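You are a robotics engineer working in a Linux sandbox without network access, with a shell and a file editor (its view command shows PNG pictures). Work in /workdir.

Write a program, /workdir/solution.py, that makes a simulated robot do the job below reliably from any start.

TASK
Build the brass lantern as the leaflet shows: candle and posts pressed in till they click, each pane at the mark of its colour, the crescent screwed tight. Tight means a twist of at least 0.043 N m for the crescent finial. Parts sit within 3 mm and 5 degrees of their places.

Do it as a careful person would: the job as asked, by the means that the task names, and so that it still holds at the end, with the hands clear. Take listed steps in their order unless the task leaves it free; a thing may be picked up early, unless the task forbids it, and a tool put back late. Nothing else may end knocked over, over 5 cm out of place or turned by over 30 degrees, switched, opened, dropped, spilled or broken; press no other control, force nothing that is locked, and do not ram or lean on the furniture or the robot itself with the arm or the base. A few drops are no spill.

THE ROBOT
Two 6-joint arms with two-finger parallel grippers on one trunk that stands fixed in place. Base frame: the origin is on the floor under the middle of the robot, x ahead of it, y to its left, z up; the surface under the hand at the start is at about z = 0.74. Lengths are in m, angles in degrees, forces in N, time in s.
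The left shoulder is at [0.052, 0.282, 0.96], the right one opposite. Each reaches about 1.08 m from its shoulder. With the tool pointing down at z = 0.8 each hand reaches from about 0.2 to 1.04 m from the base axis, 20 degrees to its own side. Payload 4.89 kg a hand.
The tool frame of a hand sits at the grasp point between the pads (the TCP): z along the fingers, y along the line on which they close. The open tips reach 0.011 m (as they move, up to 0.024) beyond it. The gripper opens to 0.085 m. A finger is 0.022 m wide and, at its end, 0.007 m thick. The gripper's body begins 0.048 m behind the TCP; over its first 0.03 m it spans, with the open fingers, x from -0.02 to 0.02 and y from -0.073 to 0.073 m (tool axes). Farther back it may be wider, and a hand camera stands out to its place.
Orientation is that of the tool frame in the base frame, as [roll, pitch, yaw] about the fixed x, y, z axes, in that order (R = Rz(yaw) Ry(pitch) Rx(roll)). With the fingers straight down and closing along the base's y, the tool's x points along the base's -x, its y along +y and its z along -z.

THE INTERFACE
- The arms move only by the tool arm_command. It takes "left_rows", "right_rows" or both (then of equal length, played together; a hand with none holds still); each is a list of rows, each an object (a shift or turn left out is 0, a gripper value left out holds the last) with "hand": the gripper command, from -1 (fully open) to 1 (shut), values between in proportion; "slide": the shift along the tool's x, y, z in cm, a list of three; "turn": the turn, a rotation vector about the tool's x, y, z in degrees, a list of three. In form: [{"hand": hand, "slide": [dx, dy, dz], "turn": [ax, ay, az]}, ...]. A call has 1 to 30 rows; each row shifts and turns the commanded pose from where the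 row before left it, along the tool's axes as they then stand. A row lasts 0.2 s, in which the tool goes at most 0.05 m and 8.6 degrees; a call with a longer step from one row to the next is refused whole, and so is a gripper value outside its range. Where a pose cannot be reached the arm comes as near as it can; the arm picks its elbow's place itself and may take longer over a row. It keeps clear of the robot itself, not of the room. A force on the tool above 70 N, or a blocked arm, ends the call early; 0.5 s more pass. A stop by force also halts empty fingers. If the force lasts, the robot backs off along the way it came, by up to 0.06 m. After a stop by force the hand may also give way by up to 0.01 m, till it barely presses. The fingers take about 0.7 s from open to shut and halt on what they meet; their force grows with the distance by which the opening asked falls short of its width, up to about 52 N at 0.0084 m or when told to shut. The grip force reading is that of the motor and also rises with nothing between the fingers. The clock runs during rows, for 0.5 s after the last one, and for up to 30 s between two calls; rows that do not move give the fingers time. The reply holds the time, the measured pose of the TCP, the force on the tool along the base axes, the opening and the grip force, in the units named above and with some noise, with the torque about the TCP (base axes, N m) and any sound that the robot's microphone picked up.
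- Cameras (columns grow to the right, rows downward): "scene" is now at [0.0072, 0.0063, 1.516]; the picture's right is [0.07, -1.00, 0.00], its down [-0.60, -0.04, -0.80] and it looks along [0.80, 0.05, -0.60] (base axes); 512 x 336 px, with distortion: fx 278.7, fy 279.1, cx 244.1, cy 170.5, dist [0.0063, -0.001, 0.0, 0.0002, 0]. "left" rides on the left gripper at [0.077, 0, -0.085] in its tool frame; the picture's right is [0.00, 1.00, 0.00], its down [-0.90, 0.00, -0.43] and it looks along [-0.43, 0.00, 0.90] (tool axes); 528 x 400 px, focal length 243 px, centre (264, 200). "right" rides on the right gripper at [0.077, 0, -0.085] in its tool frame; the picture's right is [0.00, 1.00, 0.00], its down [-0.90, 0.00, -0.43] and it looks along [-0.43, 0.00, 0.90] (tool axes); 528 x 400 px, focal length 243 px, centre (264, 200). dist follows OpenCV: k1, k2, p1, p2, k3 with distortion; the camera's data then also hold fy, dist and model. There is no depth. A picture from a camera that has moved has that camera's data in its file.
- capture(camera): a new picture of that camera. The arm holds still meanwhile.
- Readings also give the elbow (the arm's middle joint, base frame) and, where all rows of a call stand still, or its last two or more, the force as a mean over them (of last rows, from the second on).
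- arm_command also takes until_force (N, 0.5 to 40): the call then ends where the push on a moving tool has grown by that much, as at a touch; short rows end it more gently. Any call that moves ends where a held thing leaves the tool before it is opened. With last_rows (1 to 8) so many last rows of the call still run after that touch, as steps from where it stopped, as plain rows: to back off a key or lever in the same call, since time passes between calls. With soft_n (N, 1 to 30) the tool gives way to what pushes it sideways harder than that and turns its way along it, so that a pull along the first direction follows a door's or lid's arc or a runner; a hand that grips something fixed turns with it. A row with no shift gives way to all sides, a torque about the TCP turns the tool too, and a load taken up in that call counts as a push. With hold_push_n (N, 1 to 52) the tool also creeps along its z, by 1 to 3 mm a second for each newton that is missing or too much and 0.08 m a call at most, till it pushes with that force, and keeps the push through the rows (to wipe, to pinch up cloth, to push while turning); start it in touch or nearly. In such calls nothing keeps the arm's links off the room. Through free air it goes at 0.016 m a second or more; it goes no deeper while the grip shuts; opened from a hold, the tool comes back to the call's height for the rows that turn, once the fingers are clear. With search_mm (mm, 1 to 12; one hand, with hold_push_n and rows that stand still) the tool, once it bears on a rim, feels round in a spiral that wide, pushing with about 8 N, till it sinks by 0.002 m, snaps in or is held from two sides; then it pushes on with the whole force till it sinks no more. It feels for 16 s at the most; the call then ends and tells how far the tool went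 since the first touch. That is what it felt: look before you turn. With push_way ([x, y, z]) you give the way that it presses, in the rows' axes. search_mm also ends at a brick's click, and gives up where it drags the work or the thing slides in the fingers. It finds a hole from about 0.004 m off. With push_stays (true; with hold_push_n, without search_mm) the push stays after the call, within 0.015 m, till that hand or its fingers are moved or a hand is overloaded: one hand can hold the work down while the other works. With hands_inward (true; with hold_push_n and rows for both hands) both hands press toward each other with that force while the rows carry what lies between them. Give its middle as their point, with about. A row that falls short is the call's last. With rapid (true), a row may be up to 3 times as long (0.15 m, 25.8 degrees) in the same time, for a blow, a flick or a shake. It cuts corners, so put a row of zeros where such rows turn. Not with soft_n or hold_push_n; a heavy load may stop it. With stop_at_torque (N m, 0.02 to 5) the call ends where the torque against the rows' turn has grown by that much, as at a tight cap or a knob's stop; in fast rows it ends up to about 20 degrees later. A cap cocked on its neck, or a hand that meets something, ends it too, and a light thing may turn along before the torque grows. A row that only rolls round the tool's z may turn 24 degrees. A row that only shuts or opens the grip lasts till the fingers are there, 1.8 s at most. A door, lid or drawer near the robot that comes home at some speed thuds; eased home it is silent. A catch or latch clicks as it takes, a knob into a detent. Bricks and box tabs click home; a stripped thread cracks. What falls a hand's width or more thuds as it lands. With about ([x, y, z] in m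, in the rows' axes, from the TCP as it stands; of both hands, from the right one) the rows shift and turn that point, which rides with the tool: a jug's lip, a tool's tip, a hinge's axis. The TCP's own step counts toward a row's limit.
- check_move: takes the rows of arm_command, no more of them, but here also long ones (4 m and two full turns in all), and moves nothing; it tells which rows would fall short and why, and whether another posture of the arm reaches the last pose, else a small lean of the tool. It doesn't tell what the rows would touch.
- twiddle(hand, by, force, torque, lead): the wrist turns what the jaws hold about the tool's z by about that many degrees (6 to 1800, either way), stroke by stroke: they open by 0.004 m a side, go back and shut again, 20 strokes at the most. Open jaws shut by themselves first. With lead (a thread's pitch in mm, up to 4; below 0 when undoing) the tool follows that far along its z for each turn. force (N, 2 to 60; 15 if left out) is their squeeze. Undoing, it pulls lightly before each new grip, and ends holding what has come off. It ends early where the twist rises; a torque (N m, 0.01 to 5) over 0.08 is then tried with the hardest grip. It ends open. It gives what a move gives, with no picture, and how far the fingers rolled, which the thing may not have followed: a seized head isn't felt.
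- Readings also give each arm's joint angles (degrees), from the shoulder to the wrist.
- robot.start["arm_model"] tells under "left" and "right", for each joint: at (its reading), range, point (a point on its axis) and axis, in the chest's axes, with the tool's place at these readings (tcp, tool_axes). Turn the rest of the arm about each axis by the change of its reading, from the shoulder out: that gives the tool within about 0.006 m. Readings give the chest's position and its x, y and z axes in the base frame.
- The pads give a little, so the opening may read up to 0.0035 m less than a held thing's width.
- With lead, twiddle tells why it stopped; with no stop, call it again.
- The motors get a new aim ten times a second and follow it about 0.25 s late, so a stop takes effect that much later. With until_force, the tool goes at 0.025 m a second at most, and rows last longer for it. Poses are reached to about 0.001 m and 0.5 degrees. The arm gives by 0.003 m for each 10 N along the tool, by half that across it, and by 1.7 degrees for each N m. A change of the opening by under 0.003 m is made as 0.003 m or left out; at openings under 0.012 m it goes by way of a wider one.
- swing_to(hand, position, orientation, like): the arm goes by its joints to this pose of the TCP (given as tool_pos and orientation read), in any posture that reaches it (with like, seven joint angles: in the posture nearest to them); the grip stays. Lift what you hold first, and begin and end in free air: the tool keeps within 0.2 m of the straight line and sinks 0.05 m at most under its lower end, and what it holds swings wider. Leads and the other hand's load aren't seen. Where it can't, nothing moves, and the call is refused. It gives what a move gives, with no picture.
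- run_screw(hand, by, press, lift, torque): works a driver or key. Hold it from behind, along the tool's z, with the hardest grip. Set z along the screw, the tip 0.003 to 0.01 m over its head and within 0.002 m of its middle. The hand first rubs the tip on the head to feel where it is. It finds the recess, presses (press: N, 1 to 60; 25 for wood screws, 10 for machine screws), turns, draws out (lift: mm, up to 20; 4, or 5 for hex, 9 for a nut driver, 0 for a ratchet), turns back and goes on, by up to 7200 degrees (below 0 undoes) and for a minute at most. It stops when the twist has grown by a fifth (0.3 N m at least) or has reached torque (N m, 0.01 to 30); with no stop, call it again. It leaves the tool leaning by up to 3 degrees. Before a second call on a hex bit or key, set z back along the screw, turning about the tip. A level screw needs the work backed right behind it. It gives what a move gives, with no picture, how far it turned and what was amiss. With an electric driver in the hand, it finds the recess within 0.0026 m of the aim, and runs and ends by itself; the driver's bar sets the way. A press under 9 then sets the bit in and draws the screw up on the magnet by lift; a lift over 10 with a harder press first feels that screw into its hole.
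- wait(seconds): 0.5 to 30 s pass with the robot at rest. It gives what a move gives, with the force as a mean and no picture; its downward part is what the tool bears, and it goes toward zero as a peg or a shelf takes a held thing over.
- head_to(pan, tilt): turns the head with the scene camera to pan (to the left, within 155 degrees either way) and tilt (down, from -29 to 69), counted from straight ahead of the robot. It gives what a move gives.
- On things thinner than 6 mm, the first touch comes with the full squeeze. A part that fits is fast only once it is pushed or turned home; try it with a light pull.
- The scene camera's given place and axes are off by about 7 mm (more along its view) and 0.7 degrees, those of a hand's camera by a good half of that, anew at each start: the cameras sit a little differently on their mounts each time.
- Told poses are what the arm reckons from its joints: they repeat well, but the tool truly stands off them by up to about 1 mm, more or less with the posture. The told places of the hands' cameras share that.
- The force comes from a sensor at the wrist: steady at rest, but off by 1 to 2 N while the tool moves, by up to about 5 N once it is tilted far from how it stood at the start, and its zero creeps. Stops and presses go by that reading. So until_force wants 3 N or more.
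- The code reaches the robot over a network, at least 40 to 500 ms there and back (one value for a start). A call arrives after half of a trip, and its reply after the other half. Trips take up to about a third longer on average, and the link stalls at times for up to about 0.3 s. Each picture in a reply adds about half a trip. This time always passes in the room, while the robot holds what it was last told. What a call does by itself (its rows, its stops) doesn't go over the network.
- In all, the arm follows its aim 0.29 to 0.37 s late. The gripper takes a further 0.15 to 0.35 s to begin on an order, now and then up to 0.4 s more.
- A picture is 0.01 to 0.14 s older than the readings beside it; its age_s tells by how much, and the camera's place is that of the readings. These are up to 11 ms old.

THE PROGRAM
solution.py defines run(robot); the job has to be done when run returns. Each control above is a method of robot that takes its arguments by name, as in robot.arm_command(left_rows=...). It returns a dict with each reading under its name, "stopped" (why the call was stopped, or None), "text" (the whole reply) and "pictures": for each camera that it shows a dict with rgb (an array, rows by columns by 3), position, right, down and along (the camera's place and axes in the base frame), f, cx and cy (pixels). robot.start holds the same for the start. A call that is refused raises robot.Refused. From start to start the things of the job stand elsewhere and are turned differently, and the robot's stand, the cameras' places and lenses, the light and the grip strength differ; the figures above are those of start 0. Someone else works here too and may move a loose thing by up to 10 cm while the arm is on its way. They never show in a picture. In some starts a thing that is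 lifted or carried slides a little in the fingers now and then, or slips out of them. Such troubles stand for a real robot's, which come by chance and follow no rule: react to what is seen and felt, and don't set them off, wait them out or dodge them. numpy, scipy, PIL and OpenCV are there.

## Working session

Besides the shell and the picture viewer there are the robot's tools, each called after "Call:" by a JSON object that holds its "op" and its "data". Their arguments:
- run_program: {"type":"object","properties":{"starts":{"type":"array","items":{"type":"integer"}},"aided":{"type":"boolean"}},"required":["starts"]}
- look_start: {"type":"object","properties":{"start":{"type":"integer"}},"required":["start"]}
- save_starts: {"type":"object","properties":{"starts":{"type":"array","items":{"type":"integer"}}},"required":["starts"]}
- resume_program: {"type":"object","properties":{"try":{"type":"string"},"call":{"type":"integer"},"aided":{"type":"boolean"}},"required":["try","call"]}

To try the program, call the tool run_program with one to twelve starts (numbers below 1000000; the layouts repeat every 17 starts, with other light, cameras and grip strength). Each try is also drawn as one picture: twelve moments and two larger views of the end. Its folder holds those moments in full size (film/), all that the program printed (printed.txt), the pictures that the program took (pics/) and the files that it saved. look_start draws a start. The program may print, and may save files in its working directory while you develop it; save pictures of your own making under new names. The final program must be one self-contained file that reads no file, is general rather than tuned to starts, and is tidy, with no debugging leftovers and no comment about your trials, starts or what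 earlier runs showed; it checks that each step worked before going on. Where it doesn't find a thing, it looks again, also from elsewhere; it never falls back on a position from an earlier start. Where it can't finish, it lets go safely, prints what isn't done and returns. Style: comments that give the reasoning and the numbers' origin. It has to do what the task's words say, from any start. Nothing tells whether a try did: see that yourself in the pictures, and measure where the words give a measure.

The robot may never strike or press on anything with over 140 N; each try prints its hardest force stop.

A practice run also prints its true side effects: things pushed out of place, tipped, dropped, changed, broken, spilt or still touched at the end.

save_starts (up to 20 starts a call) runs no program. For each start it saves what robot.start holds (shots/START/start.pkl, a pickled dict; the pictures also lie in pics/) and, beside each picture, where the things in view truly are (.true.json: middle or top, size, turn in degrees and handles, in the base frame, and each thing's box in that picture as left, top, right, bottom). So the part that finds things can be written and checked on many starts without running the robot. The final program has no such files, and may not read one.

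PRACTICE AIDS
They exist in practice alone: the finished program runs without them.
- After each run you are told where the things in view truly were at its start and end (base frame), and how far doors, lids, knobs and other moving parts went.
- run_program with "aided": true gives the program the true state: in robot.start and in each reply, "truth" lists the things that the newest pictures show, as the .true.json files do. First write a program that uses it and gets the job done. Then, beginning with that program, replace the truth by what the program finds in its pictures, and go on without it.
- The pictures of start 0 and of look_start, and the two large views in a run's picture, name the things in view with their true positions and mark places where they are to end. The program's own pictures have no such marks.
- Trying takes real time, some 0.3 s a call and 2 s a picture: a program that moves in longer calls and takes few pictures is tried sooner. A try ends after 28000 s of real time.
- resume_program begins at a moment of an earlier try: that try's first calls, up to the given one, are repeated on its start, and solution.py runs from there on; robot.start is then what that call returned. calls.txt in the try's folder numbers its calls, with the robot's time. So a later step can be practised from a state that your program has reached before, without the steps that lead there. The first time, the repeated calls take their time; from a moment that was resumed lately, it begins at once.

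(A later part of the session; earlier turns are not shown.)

```bash
cd /workdir; cat src/b_robot.py src/d_cell.py
```

```text
# ---------------------------------------------------------------------------------------------
# The arms as geometry. Link lengths and joint ranges are those of robot.start["arm_model"].
# ---------------------------------------------------------------------------------------------

UPPER_ARM, FOREARM, WRIST_OFFSET, WRIST_LINK, TOOL_LENGTH = 0.425, 0.392, 0.134, 0.1, 0.2418
# Narrower than the joints' ranges: short of the stretched elbow and of the wrist's singular line.
JOINT_LOW = np.array([-60, -60, 12, -55, 20, -170])
JOINT_HIGH = np.array([70, 105, 150, 200, 160, 170])
FULL_OPENING = 0.085


def shoulder(side):
    """side is 1 for the right arm and -1 for the left."""
    return np.array([0.06, -0.42 * side, 0.96])


def joints_for(side, tool):
    """The joint angles for a tool pose with the elbow up, or None if it is out of reach."""
    along = tool[:3, 2]
    wrist = tool[:3, 3] - TOOL_LENGTH * along - shoulder(side)
    heading = np.arctan2(wrist[1], wrist[0]) - side * np.arcsin(min(1, WRIST_OFFSET / np.hypot(*wrist[:2])))
    ahead = np.array([np.cos(heading), np.sin(heading), 0])
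    across = np.array([-ahead[1], ahead[0], 0])
    link = np.array([-along[2] * across[1], along[2] * across[0], along @ ahead])
    link /= np.linalg.norm(link) + 1e-12
    out, up = (wrist - WRIST_LINK * link) @ ahead, wrist[2] - WRIST_LINK * link[2]
    bend = (out ** 2 + up ** 2 - UPPER_ARM ** 2 - FOREARM ** 2) / (2 * UPPER_ARM * FOREARM)
    elbow = np.arccos(np.clip(bend, -1, 1))
    lift = np.arctan2(out, up) - np.arctan2(FOREARM * np.sin(elbow), UPPER_ARM + FOREARM * np.cos(elbow))
    return np.degrees([side * heading, lift, elbow, lift + elbow + np.arctan2(link[2], link @ ahead),
                       np.arccos(np.clip(side * along @ across, -1, 1)),
                       side * np.arctan2(link @ tool[:3, 1], -link @ tool[:3, 0])])


def within_reach(joints):
    return bool(np.all(joints > JOINT_LOW) and np.all(joints < JOINT_HIGH))


def skeleton(side, joints):
    """The tool's pose and the arm's links, each as (one end, other end, radius)."""
    heading, lift, elbow, pitch, swing, roll = np.radians(joints) * [side, 1, 1, 1, 1, side]
    ahead = np.array([np.cos(heading), np.sin(heading), 0])
    across = np.array([-ahead[1], ahead[0], 0])
    inward = side * across
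    bend = shoulder(side) + UPPER_ARM * (np.sin(lift) * ahead + np.cos(lift) * UP)
    end = bend + FOREARM * (np.sin(lift + elbow) * ahead + np.cos(lift + elbow) * UP)
    slope = pitch - lift - elbow
    link = np.cos(slope) * ahead + np.sin(slope) * UP
    knuckle = end + WRIST_OFFSET * inward
    wrist = knuckle + WRIST_LINK * link
    along = np.cos(swing) * inward + np.sin(swing) * (np.sin(slope) * ahead - np.cos(slope) * UP)
    x = -np.cos(roll) * link - np.sin(roll) * np.cross(along, link)
    tool = pose(wrist + TOOL_LENGTH * along, np.c_[x, np.cross(along, x), along])
    # The radii and the housings that stand out past the joints are judged from pictures of the arm.
    return tool, [(shoulder(side) + 0.138 * inward, bend + 0.138 * inward, 0.06),
                  (bend + 0.16 * inward, bend, 0.062), (bend, end, 0.045),
                  (end - 0.025 * inward, knuckle, 0.045), (knuckle - 0.025 * link, wrist, 0.045),
                  (wrist - 0.025 * along, wrist + 0.11 * along, 0.043)]


def tip_reach(opening):
    """How far the fingertips stand beyond the TCP: they swing forward as the jaws shut (felt on the table)."""
    return np.interp(opening, [0.01, 0.036, 0.06, 0.085], [0.0244, 0.0229, 0.0187, 0.0106])


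def packed(xs, ys, zs, radius):
    """Balls (x, y, z, radius) that fill a box."""
    rows = [np.linspace(min(ends) + radius, max(ends) - radius, int(np.ceil(np.ptp(ends) / radius / 1.2 - 0.66)))
            for ends in (xs, ys, zs)]
    return [(x, y, z, radius) for x in rows[0] for y in rows[1] for z in rows[2]]


@lru_cache(None)
def gripper_balls(opening_mm):
    """The gripper in its tool frame: the task's sizes, completed from pictures of one hand by the other."""
    tip, pad = tip_reach(opening_mm * MM) / MM, opening_mm / 2
    finger = packed((-11, 11), (pad, pad + 7), (tip - 38, tip), 3.5)
    finger += [(x, y, tip, 0) for x in (-11, 11) for y in (pad, pad + 7)]
    finger += packed((-11, 11), (pad + 4, pad + 13), (tip - 38, tip - 6.5), 4.5)
    finger += packed((-19, 19), (pad, pad + 30), (-60, tip - 37), 8)
    finger += packed((-20, 20), (25, 66 + 0.085 * opening_mm), (-100, tip - 55), 12)
    balls = finger + [(x, -y, z, r) for x, y, z, r in finger] + packed((-20, 20), (-38, 38), (-95, -48), 13)
    balls += [(0, 0, -118, 40)] + packed((35, 102), (-22, 22), (-122, -86), 12) + packed((-60, -30), (-20, 20), (-127, -81), 12)
    return np.array(balls) * MM


def hand_balls(tool, opening):
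    balls = gripper_balls(round(opening / MM))
    return np.c_[carry(tool, balls[:, :3]), balls[:, 3]]


def arm_balls(side, joints, opening):
    """The tool's pose and the whole arm as balls."""
    tool, links = skeleton(side, joints)
    balls = [hand_balls(tool, opening)]
    for start, end, radius in links:
        share = np.linspace(0, 1, int(np.linalg.norm(end - start) / 0.035) + 2)[:, None]
        balls.append(np.c_[start + share * (end - start), np.full(len(share), radius)])
    return tool, np.vstack(balls)


def gap_between(one, other, enough):
    """The least gap between two sets of balls, if it is under enough."""
    def near(balls, others):
        low, high = (others[:, :3] - others[:, 3:]).min(0), (others[:, :3] + others[:, 3:]).max(0)
        return balls[np.all((balls[:, :3] + balls[:, 3:] > low - enough) & (balls[:, :3] - balls[:, 3:] < high + enough), 1)]

    one, other = near(one, other), near(other, one)
    return (cdist(one[:, :3], other[:, :3]) - one[:, 3:] - other[:, 3]).min(initial=enough)


# ---------------------------------------------------------------------------------------------
# Moving: what to keep clear of, a way round it, and the calls to the robot
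# ---------------------------------------------------------------------------------------------

ROOMY = 0.04  # a gap that leaves nothing to wish for
TIGHT = 0.008  # the least gap on a journey: the arm follows late and cuts corners a little
ROW_SLIDE, ROW_TURN = 0.045, 8.0  # just under the most that a row may take
ABOVE_ALL = TABLE + 0.135  # no loose part stands higher than a post in its rack
GIVE_ALONG, GIVE_ACROSS = 0.3 * MM, 0.15 * MM  # how far the arm gives for each N, from the task
NOTHING = np.zeros((0, 3))
STILL = [{}] * 3  # rows after which the force is told as a mean


class NoWay(Trouble):
    """No clear way was found, and nothing has moved."""


class Arm:
    def __init__(self, name, side, start):
        self.name, self.side, self.eye = name, side, Eye(start["pictures"][name]["rgb"])
        self.home = shift(0.55, -0.34 * side, 1.02) @ DOWN  # out of the other's way and above all things
        self.other = None
        self.load = self.in_hand = None  # the thing that it holds, and its pose in the tool frame
        self.read(start)

    def read(self, reply):
        axes = Rotation.from_euler("xyz", reply[self.name + "_orientation"], degrees=True).as_matrix()
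        self.tool, self.opening = pose(reply[self.name + "_tool_pos"], axes), reply[self.name + "_width"]
        self.force, self.torque = np.array(reply[self.name + "_ft_force"]), np.array(reply[self.name + "_ft_torque"])
        self.joints = joints_for(self.side, self.tool)
        if self.load:
            self.load.frame = self.tool @ self.in_hand

    def hold(self, thing):
        self.load, self.in_hand, thing.on = thing, inverse(self.tool) @ thing.frame, None

    def reaches(self, tool):
        return within_reach(joints_for(self.side, tool))

    def balls(self, tool=None, opening=None):
        return arm_balls(self.side, self.joints if tool is None else joints_for(self.side, tool), opening or self.opening)[1]

    def cargo(self):
        """Points on the load, in the tool frame."""
        return carry(self.in_hand, self.load.shape.coarse_skin) if self.load else NOTHING

    def effort(self, tool):
        """Roughly how far it is to a pose, in m; a turn of the wrist takes as long as 0.3 m for each radian."""
        turns = np.radians(joints_for(self.side, tool) - self.joints)[3:]
        return np.hypot(np.linalg.norm(tool[:3, 3] - self.tool[:3, 3]), 0.3 * np.linalg.norm(turns))


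def padded(balls):
    """The bigger a ball, the less exactly it follows the arm."""
    return np.c_[balls[:, :3], balls[:, 3] + 0.2 * np.maximum(balls[:, 3] - 4.5 * MM, 0)]


class Space:
    """What one arm has to keep clear of: table, room, things, and the other arm if its balls are given."""

    def __init__(self, cell, arm, spared=(), beside=None):
        things = [thing for thing in cell.things if thing is not arm.load and thing not in spared]
        self.tree = cKDTree(np.vstack([cell.backdrop] + [carry(thing.frame, thing.shape.skin) for thing in things]))
        self.arm, self.floor, self.beside = arm, cell.floor, None if beside is None else padded(beside)
        now = padded(arm.balls())
        self.width = max(cell.half_width, (abs(now[:, 1]) + now[:, 3]).max())

    def gap(self, joints, opening, cargo=NOTHING):
        """The least gap round the arm and its cargo, up to ROOMY."""
        tool, balls = arm_balls(self.arm.side, joints, opening)
        balls = np.vstack([padded(balls), np.c_[carry(tool, cargo), np.full(len(cargo), MM)]])
        centres, radii = balls[:, :3], balls[:, 3]
        gaps = [ROOMY, (centres[:, 2] - radii)[centres[:, 0] > 0.25].min(initial=9) - self.floor,
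                self.width + TIGHT - (abs(centres[:, 1]) + radii).max()]
        for some in (radii < 0.02, radii >= 0.02):
            distance = self.tree.query(centres[some], distance_upper_bound=ROOMY + radii[some].max())[0]
            gaps.append((distance - radii[some]).min())
        if self.beside is not None:
            gaps.append(gap_between(balls, self.beside, ROOMY))
        return min(gaps)

    def gap_at(self, tools, opening, cargo=NOTHING):
        """The least gap over some tool poses; far below zero if one is out of reach."""
        postures = [joints_for(self.arm.side, tool) for tool in tools]
        return min(self.gap(joints, opening, cargo) for joints in postures) if all(map(within_reach, postures)) else -1


def line(start, end, pace, turn_pace=ROW_TURN):
    """Poses along the straight line after start, no farther apart than the paces."""
    distance, angle = apart(start, end)
    count, step = int(max(distance / pace, angle / turn_pace)) + 1, step_between(start, end)
    return [nudged(start, step * (k + 1) / count) for k in range(count)]


def waypoints(arm, goal, scatter):
    """Joint angles by way of which a journey may go: above, behind and beside its ends, and some at random."""
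    tools, dice = [arm.home], np.random.default_rng(0)
    for end in (arm.tool, goal):
        inward = (shoulder(arm.side) - end[:3, 3]) * [1, 1, 0]
        inward /= np.linalg.norm(inward)
        for rise in (0.04, 0.11, 0.2):
            raised = (shift(*(rise * UP + pull * inward)) @ end for pull in np.arange(0, 0.2, 0.02))
            tools.append(next(filter(arm.reaches, raised), end))
        tools += [end @ shift(z=-0.08), shift(*(0.03 * UP + 0.13 * inward)) @ end, pose(arm.home[:3, 3], end[:3, :3])]
        tools += [nudged(shift(z=0.08) @ end, dice.normal(0, [0.08] * 3 + [0.3] * 3)) for _ in range(scatter)]
    return [joints_for(arm.side, tool) for tool in tools if arm.reaches(tool)]


def route(space, goal, scatter):
    """Tool poses along a short and roomy way to the goal, or None. The legs are straight in the joints' angles,
    so they stay within reach; they are tested only as the search (A*) comes to need them."""
    arm, opening, cargo = space.arm, space.arm.opening, space.arm.cargo()
    nodes = [arm.joints, joints_for(arm.side, goal)]
    ends = [(tool, space.gap(joints, opening, cargo)) for tool, joints in zip((arm.tool, goal), nodes)]
    if not arm.reaches(goal) or ends[1][1] < 0:
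        return None
    nodes += [joints for joints in waypoints(arm, goal, scatter) if space.gap(joints, opening, cargo) > TIGHT]

    def between(a, b, share):
        return nodes[a] + share * (nodes[b] - nodes[a])

    @lru_cache(None)
    def length(a, b):
        tools = [skeleton(arm.side, between(a, b, share))[0] for share in np.linspace(0, 1, 4)]
        return 1e-6 + sum(np.hypot(far, 0.3 * np.radians(angle)) for far, angle in map(apart, tools, tools[1:]))

    def walk(a, b):
        """A leg's cost and poses. The steps are no longer than the gap, so nothing is missed and tight spots are slow."""
        share, cost, tools, gap = 0, length(a, b), [], space.gap(nodes[a], opening, cargo)
        while share < 1:
            step = max(gap, 5 * MM)
            share = min(share + step / length(a, b), 1)
            tools.append(skeleton(arm.side, between(a, b, share))[0])
            gap = space.gap(between(a, b, share), opening, cargo)
            if gap < min(TIGHT, *(at_end - 1.5 * MM + 0.1 * apart(end, tools[-1])[0] for end, at_end in ends)):
                return None
            cost += 5 * step * (1 - gap / ROOMY) ** 2
        return cost, tools

    queue, ways = [(0, 0, 0, 0, [])], {}
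    while queue:
        _, cost, a, b, tools = heapq.heappop(queue)
        if b in ways:
            continue
        if tools is None:
            leg = walk(a, b)
            if leg:
                heapq.heappush(queue, (cost + leg[0] + length(b, 1), cost + leg[0], a, b, leg[1]))
            continue
        ways[b] = ways[a] + ways[a][-1:] + tools if b else []  # with a pause at each corner
        if b == 1:
            return ways[b]
        for c in set(range(len(nodes))) - set(ways):
            heapq.heappush(queue, (cost + 0.05 + length(b, c) + length(c, 1), cost + 0.05, b, c, None))
    return None


class Cell:
    """The robot and what is known of the things round it."""

    def __init__(self, robot):
        self.robot = robot
        self.arms = left, right = Arm("left", -1, robot.start), Arm("right", 1, robot.start)
        left.other, right.other = right, left
        self.things, self.heard = [], []
        # Until the table has been seen: stay above all parts and short of the leaflet and the side wall.
        self.floor, self.half_width = ABOVE_ALL, 0.59
        self.backdrop = np.array([(1.07 + 0.27 * up, y, TABLE + up)
                                  for y, up in product(np.arange(-0.5, 0.5, 0.01), np.arange(0, 0.3, 0.01))])

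    def group(self, thing):
        """A thing with all that stands in it."""
        return [thing] + [other for other in self.things if other.on is thing]

    def holder(self, thing):
        return next((arm for arm in self.arms if arm.load is thing), None)

    def view(self, arm, reply):
        return View(arm.eye, arm.tool, np.vstack([arm.balls(), arm.other.balls()]), reply["pictures"][arm.name]["rgb"])

    def look(self, arm):
        """A new picture. Any thing on the table that it belies is marked for a search."""
        view = self.view(arm, self.robot.capture(camera=arm.name))
        for thing in self.things:
            if not thing.on and not self.holder(thing) and view.belies(thing):
                thing.doubted = True
        return view

    def command(self, arm, rows, **options):
        """Plays rows, and tells whether one of the stops in the options ended them."""
        for first in range(0, len(rows), 30):
            reply = self.robot.arm_command(**{arm.name + "_rows": rows[first:first + 30]}, **options)
            self.heard.append(reply.get("heard") or "")
            for either in self.arms:
                either.read(reply)
            if reply["stopped"]:
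                break
        for either in self.arms:
            if either.load and either.opening < 2 * MM:
                thing, either.load = either.load, None
                thing.frame, thing.doubted = on_table(*thing.middle[:2], 0) @ thing.kind.rests[0], True
                raise Trouble(f"the {thing.name} slipped out of the {either.name} hand")
        if reply["stopped"] and not options:
            for thing in self.things:
                thing.doubted |= not thing.on and not self.holder(thing)
            raise Trouble(f"the {arm.name} arm was stopped: {reply['stopped']}")
        return bool(reply["stopped"])

    def follow(self, arm, tools, settle=False, **options):
        """Moves through tool poses, reckoned from the measured pose so that errors don't add up."""
        rows, last = [], arm.tool
        for tool in tools:
            for ahead in line(last, tool, ROW_SLIDE):
                step, last = step_between(last, ahead), ahead
                rows.append({"slide": (100 * step[:3]).tolist(), "turn": np.degrees(step[3:]).tolist()})
        return self.command(arm, rows + (STILL if settle else []), **options)

    def glide(self, arm, goal, pace=0.012, **options):
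        return self.follow(arm, line(arm.tool, goal, pace, ROW_TURN * pace / ROW_SLIDE * 2), **options)

    def trim(self, arm, goal, point):
        """Brings a point of the tool frame within 0.3 mm of its goal; friction leaves a move short by up to 1 mm."""
        for _ in range(3):
            if np.linalg.norm(carry(arm.tool, point) - carry(goal, point)) > 0.3 * MM:
                self.glide(arm, goal)

    def jaws(self, arm, opening):
        self.command(arm, [{"hand": 1 - 2 * opening / FULL_OPENING}])

    def go(self, arm, goal, scatter=0):
        way = route(Space(self, arm, beside=arm.other.balls()), goal, scatter)
        if way:
            self.follow(arm, way)
            if apart(arm.tool, goal)[0] > 0.01:
                raise Trouble(f"the {arm.name} arm fell short of its goal")
        return bool(way)

    def park(self, arm):
        return apart(arm.tool, arm.home)[0] < 0.01 or self.go(arm, arm.home) or self.go(arm, arm.home, 20)

    def travel(self, arm, goal, opening=None):
        """Goes round all things to a pose, with the other arm moved aside if need be, and sets the empty jaws."""
        if opening and opening < arm.opening - 3 * MM:
            self.jaws(arm, opening)
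        if not self.go(arm, goal):
            if not arm.other.load:
                self.park(arm.other)
            if not self.go(arm, goal) and not self.go(arm, goal, 20):
                raise NoWay(f"there is no clear way for the {arm.name} arm")
        if opening and opening > arm.opening + 3 * MM:
            self.jaws(arm, opening)
```

```bash
cd /workdir; cat src/c_vision.py
```

```text
# ---------------------------------------------------------------------------------------------
# Seeing: colours, outlines, and fitting the solids to them
# ---------------------------------------------------------------------------------------------

FOCAL, CENTRE = 243.0, np.array([264.0, 200.0])  # the hand cameras, from the task
MOUNT = shift(0.077, 0, -0.085) @ turn("y", -25.5) @ turn("z", 90)  # camera axes: right, down, along


def ramp(value, none, full):
    return np.clip((value - none) / (full - none), 0, 1)


def hues(rgb):
    """Log ratios red to green and blue to green, which shade hardly changes. The 8 calms dark pixels."""
    logs = np.log(rgb + np.float32(8))
    return logs[..., 0] - logs[..., 1], logs[..., 2] - logs[..., 1]


class Eye:
    """What is particular to one hand camera: how it sits on the tool and its colour cast."""

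    def __init__(self, rgb):
        self.mount = MOUNT
        u, v = hues(rgb.astype(np.float32))
        cloth = (u + v < -0.25) & (u < -0.05) & (v < 0) & (rgb[..., 1] > 40)
        self.cloth_hue = (np.median(u[cloth]), np.median(v[cloth])) if cloth.mean() > 0.05 else (-0.22, -0.21)

    def likeness(self, rgb):
        """For each pixel and stuff, 0 to 1. Hues count from the cloth's, which takes the colour cast out:
        grey then lies at (0.22, 0.2), wood near (0.5, -0.2), brass from (0.3, -0.2) to (0.7, -2)."""
        u, v = hues(rgb)
        u, v, light = u - self.cloth_hue[0], v - self.cloth_hue[1], rgb.max(-1)
        warm, lit = u - v, ramp(light, 25, 45)
        cloth = (ramp(abs(warm), 0.3, 0.15) * ramp(u + v, 0.36, 0.24) * ramp(u + v, -0.9, -0.6)
                 * ramp(light, 10, 22) * ramp(light, 215, 190))
        red = ramp(u + 0.4 * v, 0.5, 0.75) * lit
        green = ramp(u + v, -0.35, -0.6) * ramp(u, 0.15, -0.05) * lit
        blue = ramp(v, 0.3, 0.48) * lit
        yellow = ramp(warm, 0.25, 0.55) * ramp(u, -0.05, 0.15) * (1 - 0.8 * red)
        woody = ramp(u + 0.4 * v, 0.26, 0.36) * ramp(v, -1.2, -0.8)
        brass = np.maximum(yellow * (1 - 0.7 * woody), 0.8 * ramp(light, 220, 245) * (1 - woody))  # it may glare white
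        white = ramp(u, 0.1, 0.18) * ramp(warm, 0.6, 0.4) * ramp(light, 45, 80) * (1 - blue)
        return np.stack([cloth, brass, yellow * woody, white, red, green, blue, np.max([red, green, blue], 0)]).astype(np.float32)


def sample(image, pixels):
    """The image at fractional pixels (an array ... x 2 with two leading axes); 0 outside."""
    return cv2.remap(image, np.ascontiguousarray(pixels, np.float32), None, cv2.INTER_LINEAR)


def viewpoint(point, heading, tilt, distance):
    """The tool pose whose camera looks at a point; the tool is tilted from straight down toward the heading."""
    return (shift(*point) @ turn("z", heading) @ turn("y", -tilt) @ DOWN
            @ shift(*-carry(MOUNT, [0, 0, distance])))


class Sight:
    """What a camera would see from a tool pose, given the robot's bulk."""

    SIZE = np.array([528, 400])

    def __init__(self, eye, tool, balls):
        self.eye, self.tool, self.balls = eye, tool, balls
        self.robot_depth = self._robot_depth()

    @property
    def camera(self):
        return self.tool @ self.eye.mount

    def _robot_depth(self):
        depth = np.full(self.SIZE[::-1], np.inf, np.float32)
        centres = carry(inverse(self.camera), self.balls[:, :3])
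        for k in np.argsort(-centres[:, 2]):
            centre, radius = centres[k], self.balls[k, 3] + 1.5 * MM
            if centre[2] > 1.3 * radius:
                scale = FOCAL / centre[2]
                stretch = np.linalg.norm(centre) / centre[2]
                cv2.ellipse(depth, (tuple(centre[:2] * scale + CENTRE), (2 * radius * scale * stretch, 2 * radius * scale),
                                    np.degrees(np.arctan2(centre[1], centre[0]))), float(centre[2] - radius), -1)
        return depth

    def project(self, points, camera=None):
        """Pixels and depths of points in the base frame."""
        local = carry(inverse(self.camera if camera is None else camera), points)
        return local[..., :2] / np.maximum(local[..., 2:], 1e-3) * FOCAL + CENTRE, local[..., 2]

    def shows(self, pixels, depth, border=4):
        """Whether points lie in the picture and in front of the robot."""
        index = np.clip(pixels, 0, self.SIZE - 1).astype(int)
        inside = np.all((pixels > border) & (pixels < self.SIZE - 1 - border), -1) & (depth > 0.05)
        return inside & (self.robot_depth[index[..., 1], index[..., 0]] > depth)

    def cast(self, things, pixels, camera=None):
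        """Depth, stuff and index of the first of the things at each pixel."""
        camera = self.camera if camera is None else camera
        rays = np.c_[(pixels - CENTRE) / FOCAL, np.ones(len(pixels))]
        depth, stuff, owner = np.full(len(rays), np.inf), np.full(len(rays), CLOTH), np.full(len(rays), -1)
        for index, thing in enumerate(things):
            local = inverse(thing.frame) @ camera
            hit, hit_stuff = thing.shape.cast(local[:3, 3], rays @ local[:3, :3].T)
            first = hit < depth
            depth[first], stuff[first], owner[first] = hit[first], hit_stuff[first], index
        return depth, stuff, owner


class View(Sight):
    """A sight with its picture."""

    def __init__(self, eye, tool, balls, rgb):
        super().__init__(eye, tool, balls)
        rgb = cv2.GaussianBlur(rgb.astype(np.float32), (0, 0), 0.6)
        self.like = eye.likeness(rgb)
        self.light = rgb.mean(-1)
        # Shiny brass is full of light and dark bands, so edges are taken mostly from the colour.
        self.tone = rgb - 0.8 * self.light[..., None]

    def likeness_at(self, points, things=()):
        """The likeness to each stuff (columns) at those points that the robot and the things don't hide."""
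        pixels, depth = self.project(points)
        seen = self.shows(pixels, depth) & (self.cast(things, pixels)[0] > depth - 6 * MM) & (depth < 0.55)
        index = pixels[seen].round().astype(int)
        return self.like[:, index[:, 1], index[:, 0]].T

    def belies(self, thing):
        """Whether bare cloth shows where the thing should be."""
        like = self.likeness_at(carry(thing.frame, thing.shape.core))
        return len(like) > 0.5 * len(thing.shape.core) and like[:, CLOTH].mean() > 0.45


class Outline:
    """Points on a thing's edges at which this view should show a change of stuff."""

    def __init__(self, view, camera, thing, things):
        shape, local = thing.shape, inverse(thing.frame) @ camera
        start, end, one, other = shape.edges.transpose(1, 0, 2)
        facing = [((local[:3, 3] - start) * normal).sum(1) > 0 for normal in (one, other)]
        rim = facing[0] != facing[1]
        start, end, outward, stuff = start[rim], end[rim], (one + other)[rim], shape.stuffs[shape.edge_piece[rim]]

        def project(points):
            return view.project(points, local)

        # One point to every 3 pixels; the golden ratio spreads the remainders over short edges.
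        lengths = np.minimum(np.linalg.norm(project(end)[0] - project(start)[0], axis=1), 300)
        counts = (lengths / 3 + np.arange(len(lengths)) * 0.618 % 1).astype(int)
        edge = np.repeat(np.arange(len(counts)), counts)
        share = (np.arange(len(edge)) - (np.cumsum(counts) - counts)[edge] + 0.5) / counts[edge]
        points = start[edge] + share[:, None] * (end - start)[edge]
        pixels, depth = project(points)
        run = project(points + 0.01 * (end - start)[edge])[0] - pixels
        normals = run[:, ::-1] * [1, -1] / (np.linalg.norm(run, axis=1, keepdims=True) + 1e-12)
        normals *= np.sign(((project(points + 1e-4 * outward[edge])[0] - pixels) * normals).sum(1))[:, None]
        keep = view.shows(pixels + 2 * normals, depth) & view.shows(pixels - 2 * normals, depth)
        points, pixels, depth, normals, stuff = points[keep], pixels[keep], depth[keep], normals[keep], stuff[edge][keep]
        probes = np.vstack([pixels + offset * normals for offset in (-1.2, 0.3, 1.8)])
        hit, hit_stuff, owner = (a.reshape(3, -1) for a in view.cast(things, probes, camera))
        keep = ((owner[0] == things.index(thing)) & (hit_stuff[0] == stuff) & (hit[1] > depth - 3 * MM)
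                & (hit_stuff[1] != stuff) & (hit_stuff[2] != stuff) & (hit[2] > depth - 12 * MM))
        self.thing, self.points, self.pixels, self.normals = thing, points[keep], pixels[keep], normals[keep]
        self.inside, self.outside = stuff[keep], hit_stuff[2][keep]

    def slopes(self, camera, pivot):
        """Where the points show now, and how they move along their normals with a step of the pivot or the camera."""
        world = carry(self.thing.frame, self.points)
        local = carry(inverse(camera), world)
        slope = FOCAL / local[:, 2:] * np.c_[self.normals, -(self.normals * local[:, :2]).sum(1) / local[:, 2]]
        own = slope @ camera[:3, :3].T @ pivot[:3, :3]
        return (local[:, :2] / local[:, 2:] * FOCAL + CENTRE, np.c_[own, np.cross(carry(inverse(pivot), world), own)],
                -np.c_[slope, np.cross(local, slope)])

    def scan(self, view, span):
        """Along each point's normal: offsets (pixels), the colour change there, and how well it suits the edge."""
        offsets = np.arange(-span - 1.5, span + 1.6, 0.5)
        pixels = self.pixels[:, None] + offsets[:, None] * self.normals[:, None]
        tone, light = sample(view.tone, pixels), sample(view.light, pixels)
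        like = np.array([sample(layer, pixels) for layer in view.like])
        rows = np.arange(len(pixels))
        inside, outside = like[self.inside, rows], like[self.outside, rows]
        outside = np.maximum(outside, 0.6 * (1 - inside))  # the room, the robot or a shadow may lie behind
        change = np.linalg.norm(tone[:, 5:-1] - tone[:, 1:-5], axis=-1)
        contrast = np.tanh(change / (0.3 * light[:, 3:-3] + 10))
        return offsets[3:-3], change, contrast * (0.15 + 0.85 * inside[:, :-6]) * (0.15 + 0.85 * outside[:, 6:])


def best_slide(scans, normals, span):
    """The shift in the picture that lays the most points on suitable edges."""
    offsets, suit = scans[0][0], np.vstack([scan[2] for scan in scans])
    steps = np.arange(-int(span), int(span) + 1)
    slides = np.array([(a, b) for a in steps for b in steps if np.hypot(a, b) <= span])
    index = ((slides @ normals.T - offsets[0]) * 2).round().astype(int).clip(0, len(offsets) - 1)
    score = suit[np.arange(len(normals)), index].sum(1)
    return slides[np.argmax(score * (1 - 0.2 * (slides ** 2).sum(1) / span ** 2))]


def pick_edges(scan, expected, width):
    """The best edge near the expected offset for each point, to a fraction of a pixel, and its weight."""
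    offsets, change, suit = scan
    best = (suit * np.exp(-0.5 * ((offsets - expected[:, None]) / width) ** 2)).argmax(1)
    near = change * (abs(offsets - offsets[best][:, None]) < 1.6)
    peak = np.maximum(near - 0.6 * near.max(1, keepdims=True), 0) + 1e-9 * (near > 0)
    return peak @ offsets / (peak.sum(1) + 1e-12), ramp(suit[np.arange(len(best)), best], 0.12, 0.5)


class Guess:
    """Things that move as one, and by how much they may be off: mm along and degrees about the axes of a pivot."""

    def __init__(self, things, spread, pivot=None):
        self.things, self.frames = things, [thing.frame for thing in things]
        self.pivot = shift(*things[0].middle) if pivot is None else pivot
        self.spread = np.r_[np.array(spread[:3]) * MM, np.radians(spread[3:])] + 1e-6
        self.points = 0  # after a fit: how many outline points should show,
        self.support = 0.0  # and which share of them lies on an edge

    def place(self, step):
        move = nudged(self.pivot, step) @ inverse(self.pivot)
        for thing, frame in zip(self.things, self.frames):
            thing.frame = move @ frame

    def undo(self):
        self.place(np.zeros(6))


def fit(guesses, views, things, span=8, mount_spread=(0, 0), view_spread=None):
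    """Moves the guesses until their outlines lie on the pictures' edges (robust least squares).

    span is how far off they may appear, in pixels. With mount_spread (mm, degrees) the cameras' seats are
    fitted too. view_spread gives for each view by how many mm its told pose may be off."""
    def spread(mm, degrees):
        return np.repeat([mm * MM, np.radians(degrees)], 3) + 1e-6

    eyes = list(dict.fromkeys(view.eye for view in views))
    mounts = [eye.mount for eye in eyes]
    view_spread = [0.5] * len(views) if view_spread is None else view_spread
    spreads = np.array([guess.spread for guess in guesses] + [spread(*mount_spread)] * len(eyes)
                       + [spread(mm, 0.1 * mm) for mm in view_spread])
    steps = np.zeros_like(spreads)

    def camera(v):
        e = eyes.index(views[v].eye)
        return nudged(views[v].tool @ nudged(mounts[e], steps[len(guesses) + e]), steps[v - len(views)])

    for stage, width in enumerate((3, 2, 1.3, 1)):
        reach = span if stage == 0 else span / 2 if stage == 1 else 0
        matches = []
        for g, guess in enumerate(guesses):
            for v, view in enumerate(views):
                outlines = [Outline(view, camera(v), thing, things) for thing in guess.things]
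                outlines = [outline for outline in outlines if len(outline.points)]
                if not outlines:
                    continue
                scans = [outline.scan(view, np.ceil(reach + 2 * width)) for outline in outlines]
                normals = np.vstack([outline.normals for outline in outlines])
                slide = best_slide(scans, normals, reach) if reach and len(normals) > 15 else np.zeros(2)
                for outline, scan in zip(outlines, scans):
                    offset, weight = pick_edges(scan, outline.normals @ slide, width)
                    matches.append((g, v, outline, outline.pixels + offset[:, None] * outline.normals, weight))
        for softness in (4 * width, width, 0.6 * width, 0.6 * width):
            hessian = np.diag(spreads.ravel() ** -2.0)
            gradient = steps.ravel() * spreads.ravel() ** -2.0
            tally = np.zeros((len(guesses), 2))
            for g, v, outline, found, weight in matches:
                pixels, by_thing, by_camera = outline.slopes(camera(v), nudged(guesses[g].pivot, steps[g]))
                miss = ((pixels - found) * outline.normals).sum(1)
                jacobian = np.c_[by_thing, by_camera, by_camera]
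                blocks = [g, len(guesses) + eyes.index(views[v].eye), len(steps) - len(views) + v]
                columns = (6 * np.array(blocks)[:, None] + np.arange(6)).ravel()
                trust = weight / (1 + (miss / softness) ** 2)  # one point counts as good to about a pixel
                hessian[np.ix_(columns, columns)] += jacobian.T @ (jacobian * trust[:, None])
                gradient[columns] += jacobian.T @ (miss * trust)
                tally[g] += len(miss), weight @ ramp(abs(miss), 1.8, 0.8)
            steps -= np.linalg.solve(hessian, gradient).reshape(-1, 6)
            for guess, step in zip(guesses, steps):
                guess.place(step)
    for guess, (points, agreeing) in zip(guesses, tally):
        guess.points, guess.support = int(points), agreeing / max(points, 1)
    if mount_spread[0]:
        for e, eye in enumerate(eyes):
            eye.mount = nudged(mounts[e], steps[len(guesses) + e])


def evidence(sight, thing, things):
    """What a picture from here would tell of a thing's pose: its share of a fit's normal equations."""
    slopes = Outline(sight, sight.camera, thing, things).slopes(sight.camera, thing.frame)[1]
    return slopes.T @ slopes


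def vagueness(known, thing):
    """By how many mm a thing's foot stays in doubt, given the sum of the evidence."""
    variance = np.diag(np.linalg.inv(known + np.diag(np.repeat([3 * MM, np.radians(4)], 3) ** -2.0)))
    rim = 0 if thing.period == ROUND else thing.shape.corners[:, 0].max()
    return np.sqrt(variance @ np.array([1, 1, 0.5, 0.03, 0.03, rim]) ** 2) / MM


class TableMap:
    """The views laid over the table at chosen heights. A surface looks alike in all views at its own height,
    and a place is empty if any view sees the cloth through it."""

    CELL, LAYER, PAD = 3 * MM, 8 * MM, 50
    XS, YS = np.arange(0.45, 1.3, CELL), np.arange(-0.7, 0.7, CELL)  # all that the arms can reach

    def __init__(self, views):
        self.views, self.layers = views, {}

    def layer(self, level):
        """Each stuff's mean likeness over the views; for the cloth the greatest."""
        if level not in self.layers:
            points = np.stack(np.broadcast_arrays(self.XS[:, None], self.YS, TABLE + level * self.LAYER), -1)
            total, count = np.zeros((len(STUFFS), *points.shape[:2]), np.float32), 0
            for view in self.views:
                pixels, depth = view.project(points)
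                shown = view.shows(pixels, depth) & (depth < 0.65)
                pixels[~shown] = -9
                like = np.array([sample(layer, pixels) for layer in view.like])
                total[CLOTH] = np.maximum(total[CLOTH], like[CLOTH])
                total[1:] += like[1:]
                count = count + shown
            total[1:] /= np.maximum(count, min(2, len(self.views)))
            self.layers[level] = np.pad(total, ((0, 0), (self.PAD,) * 2, (self.PAD,) * 2))
        return self.layers[level]

    def bare(self):
        """The cells where cloth was seen."""
        return self.layer(0)[CLOTH, self.PAD:-self.PAD, self.PAD:-self.PAD] > 0.5

    def distance_to_edge(self):
        """For each cell, how far it lies inside the table's edge."""
        cloth = cv2.morphologyEx(self.bare().astype(np.uint8), cv2.MORPH_OPEN, np.ones((9, 9)))
        top = cv2.fillConvexPoly(np.zeros_like(cloth), cv2.convexHull(cv2.findNonZero(cloth)), 1)
        return cv2.distanceTransform(np.pad(top, 1), cv2.DIST_L2, 5)[1:-1, 1:-1] * self.CELL

    def backdrop(self, things):
        """Points on a fence round all at the back that is neither cloth nor a part: the leaflet and the wall.
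        The leaflet is an A3 card that leans back by 15 degrees or more."""
        other = ~self.bare() & (self.distance_to(things) > 0.03) & (self.XS[:, None] > 0.95)
        other = cv2.morphologyEx(other.astype(np.uint8), cv2.MORPH_OPEN, np.ones((15, 15)))
        i, j = np.nonzero(other > cv2.erode(other, np.ones((3, 3))))
        return np.vstack([np.c_[self.XS[i] + 0.27 * up, self.YS[j], np.full(len(i), TABLE + up)]
                          for up in np.arange(0, 0.3, 0.01)])

    def distance_to(self, things):
        """For each cell, how far it lies from the nearest of the things, seen from above."""
        free = np.ones((len(self.XS), len(self.YS)), np.uint8)
        for thing in things:
            cells = ((carry(thing.frame, thing.shape.skin)[:, :2] - [self.XS[0], self.YS[0]]) / self.CELL).round().astype(int)
            free[cells[:, 0].clip(0, len(self.XS) - 1), cells[:, 1].clip(0, len(self.YS) - 1)] = 0
        return cv2.distanceTransform(free, cv2.DIST_L2, 5) * self.CELL

    def search(self, layout, period, known, count=3):
        """The best few (score, pose on the table) for a layout, a list of (shape, pose over the table).
        period is the turn after which it looks the same; known things are not searched again."""
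        probes = self._probes(layout)
        best, best_yaw = np.zeros((len(self.XS), len(self.YS)), np.float32), np.zeros((len(self.XS), len(self.YS)))
        for yaw in np.arange(0, period, 6 if layout[0][0].radius > 0.04 else 12):
            score = 1
            for stuff, points in probes.items():
                cells = (carry(turn("z", yaw), points) / [self.CELL, self.CELL, self.LAYER]).round().astype(int)
                total = sum(self.layer(level)[stuff, i + self.PAD:, j + self.PAD:][:len(self.XS), :len(self.YS)]
                            for i, j, level in cells)
                score = score * (total / len(cells)) ** (2 if stuff == CLOTH else 1 / (len(probes) - 1))
            best_yaw[score > best] = yaw
            best = np.maximum(best, score)
        best[self.distance_to(known) < 8 * MM] = 0
        peaks = []
        for _ in range(count):
            i, j = np.unravel_index(best.argmax(), best.shape)
            peaks.append((best[i, j], on_table(self.XS[i], self.YS[j], best_yaw[i, j])))
            best[max(i - 8, 0):i + 9, max(j - 8, 0):j + 9] = 0
        return peaks

    @staticmethod
    def _probes(layout):
        """For each stuff, some points of it that show from above; for the cloth, a margin round the layout."""
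        pick = np.random.default_rng(0)
        skin = np.vstack([carry(frame, shape.skin) for shape, frame in layout])
        points, stuffs = [], []
        for yaw in range(0, 360, 60):
            origin = carry(turn("z", yaw), [0.25, 0, 0.4])
            rays = pick.choice(skin, 300) - origin
            hits = [shape.cast(carry(inverse(frame), origin), rays @ frame[:3, :3]) for shape, frame in layout]
            depth, stuff = np.array(hits).transpose(1, 0, 2)
            first = (depth.argmin(0), np.arange(len(rays)))
            met = np.isfinite(depth[first])
            points.append(origin + rays[met] * depth[first][met, None])
            stuffs.append(stuff[first][met].astype(int))
        points, stuffs = np.vstack(points), np.concatenate(stuffs)
        probes = {stuff: pick.choice(points[stuffs == stuff], 50) for stuff in set(stuffs) if (stuffs == stuff).mean() > 0.02}
        around = pick.uniform(skin.min(0) - 0.015, skin.max(0) + 0.015, (4000, 3)) * [1, 1, 0]
        distance = cKDTree(skin[:, :2]).query(around[:, :2])[0]
        return {**probes, CLOTH: around[(distance > 7 * MM) & (distance < 15 * MM)][:50]}
```

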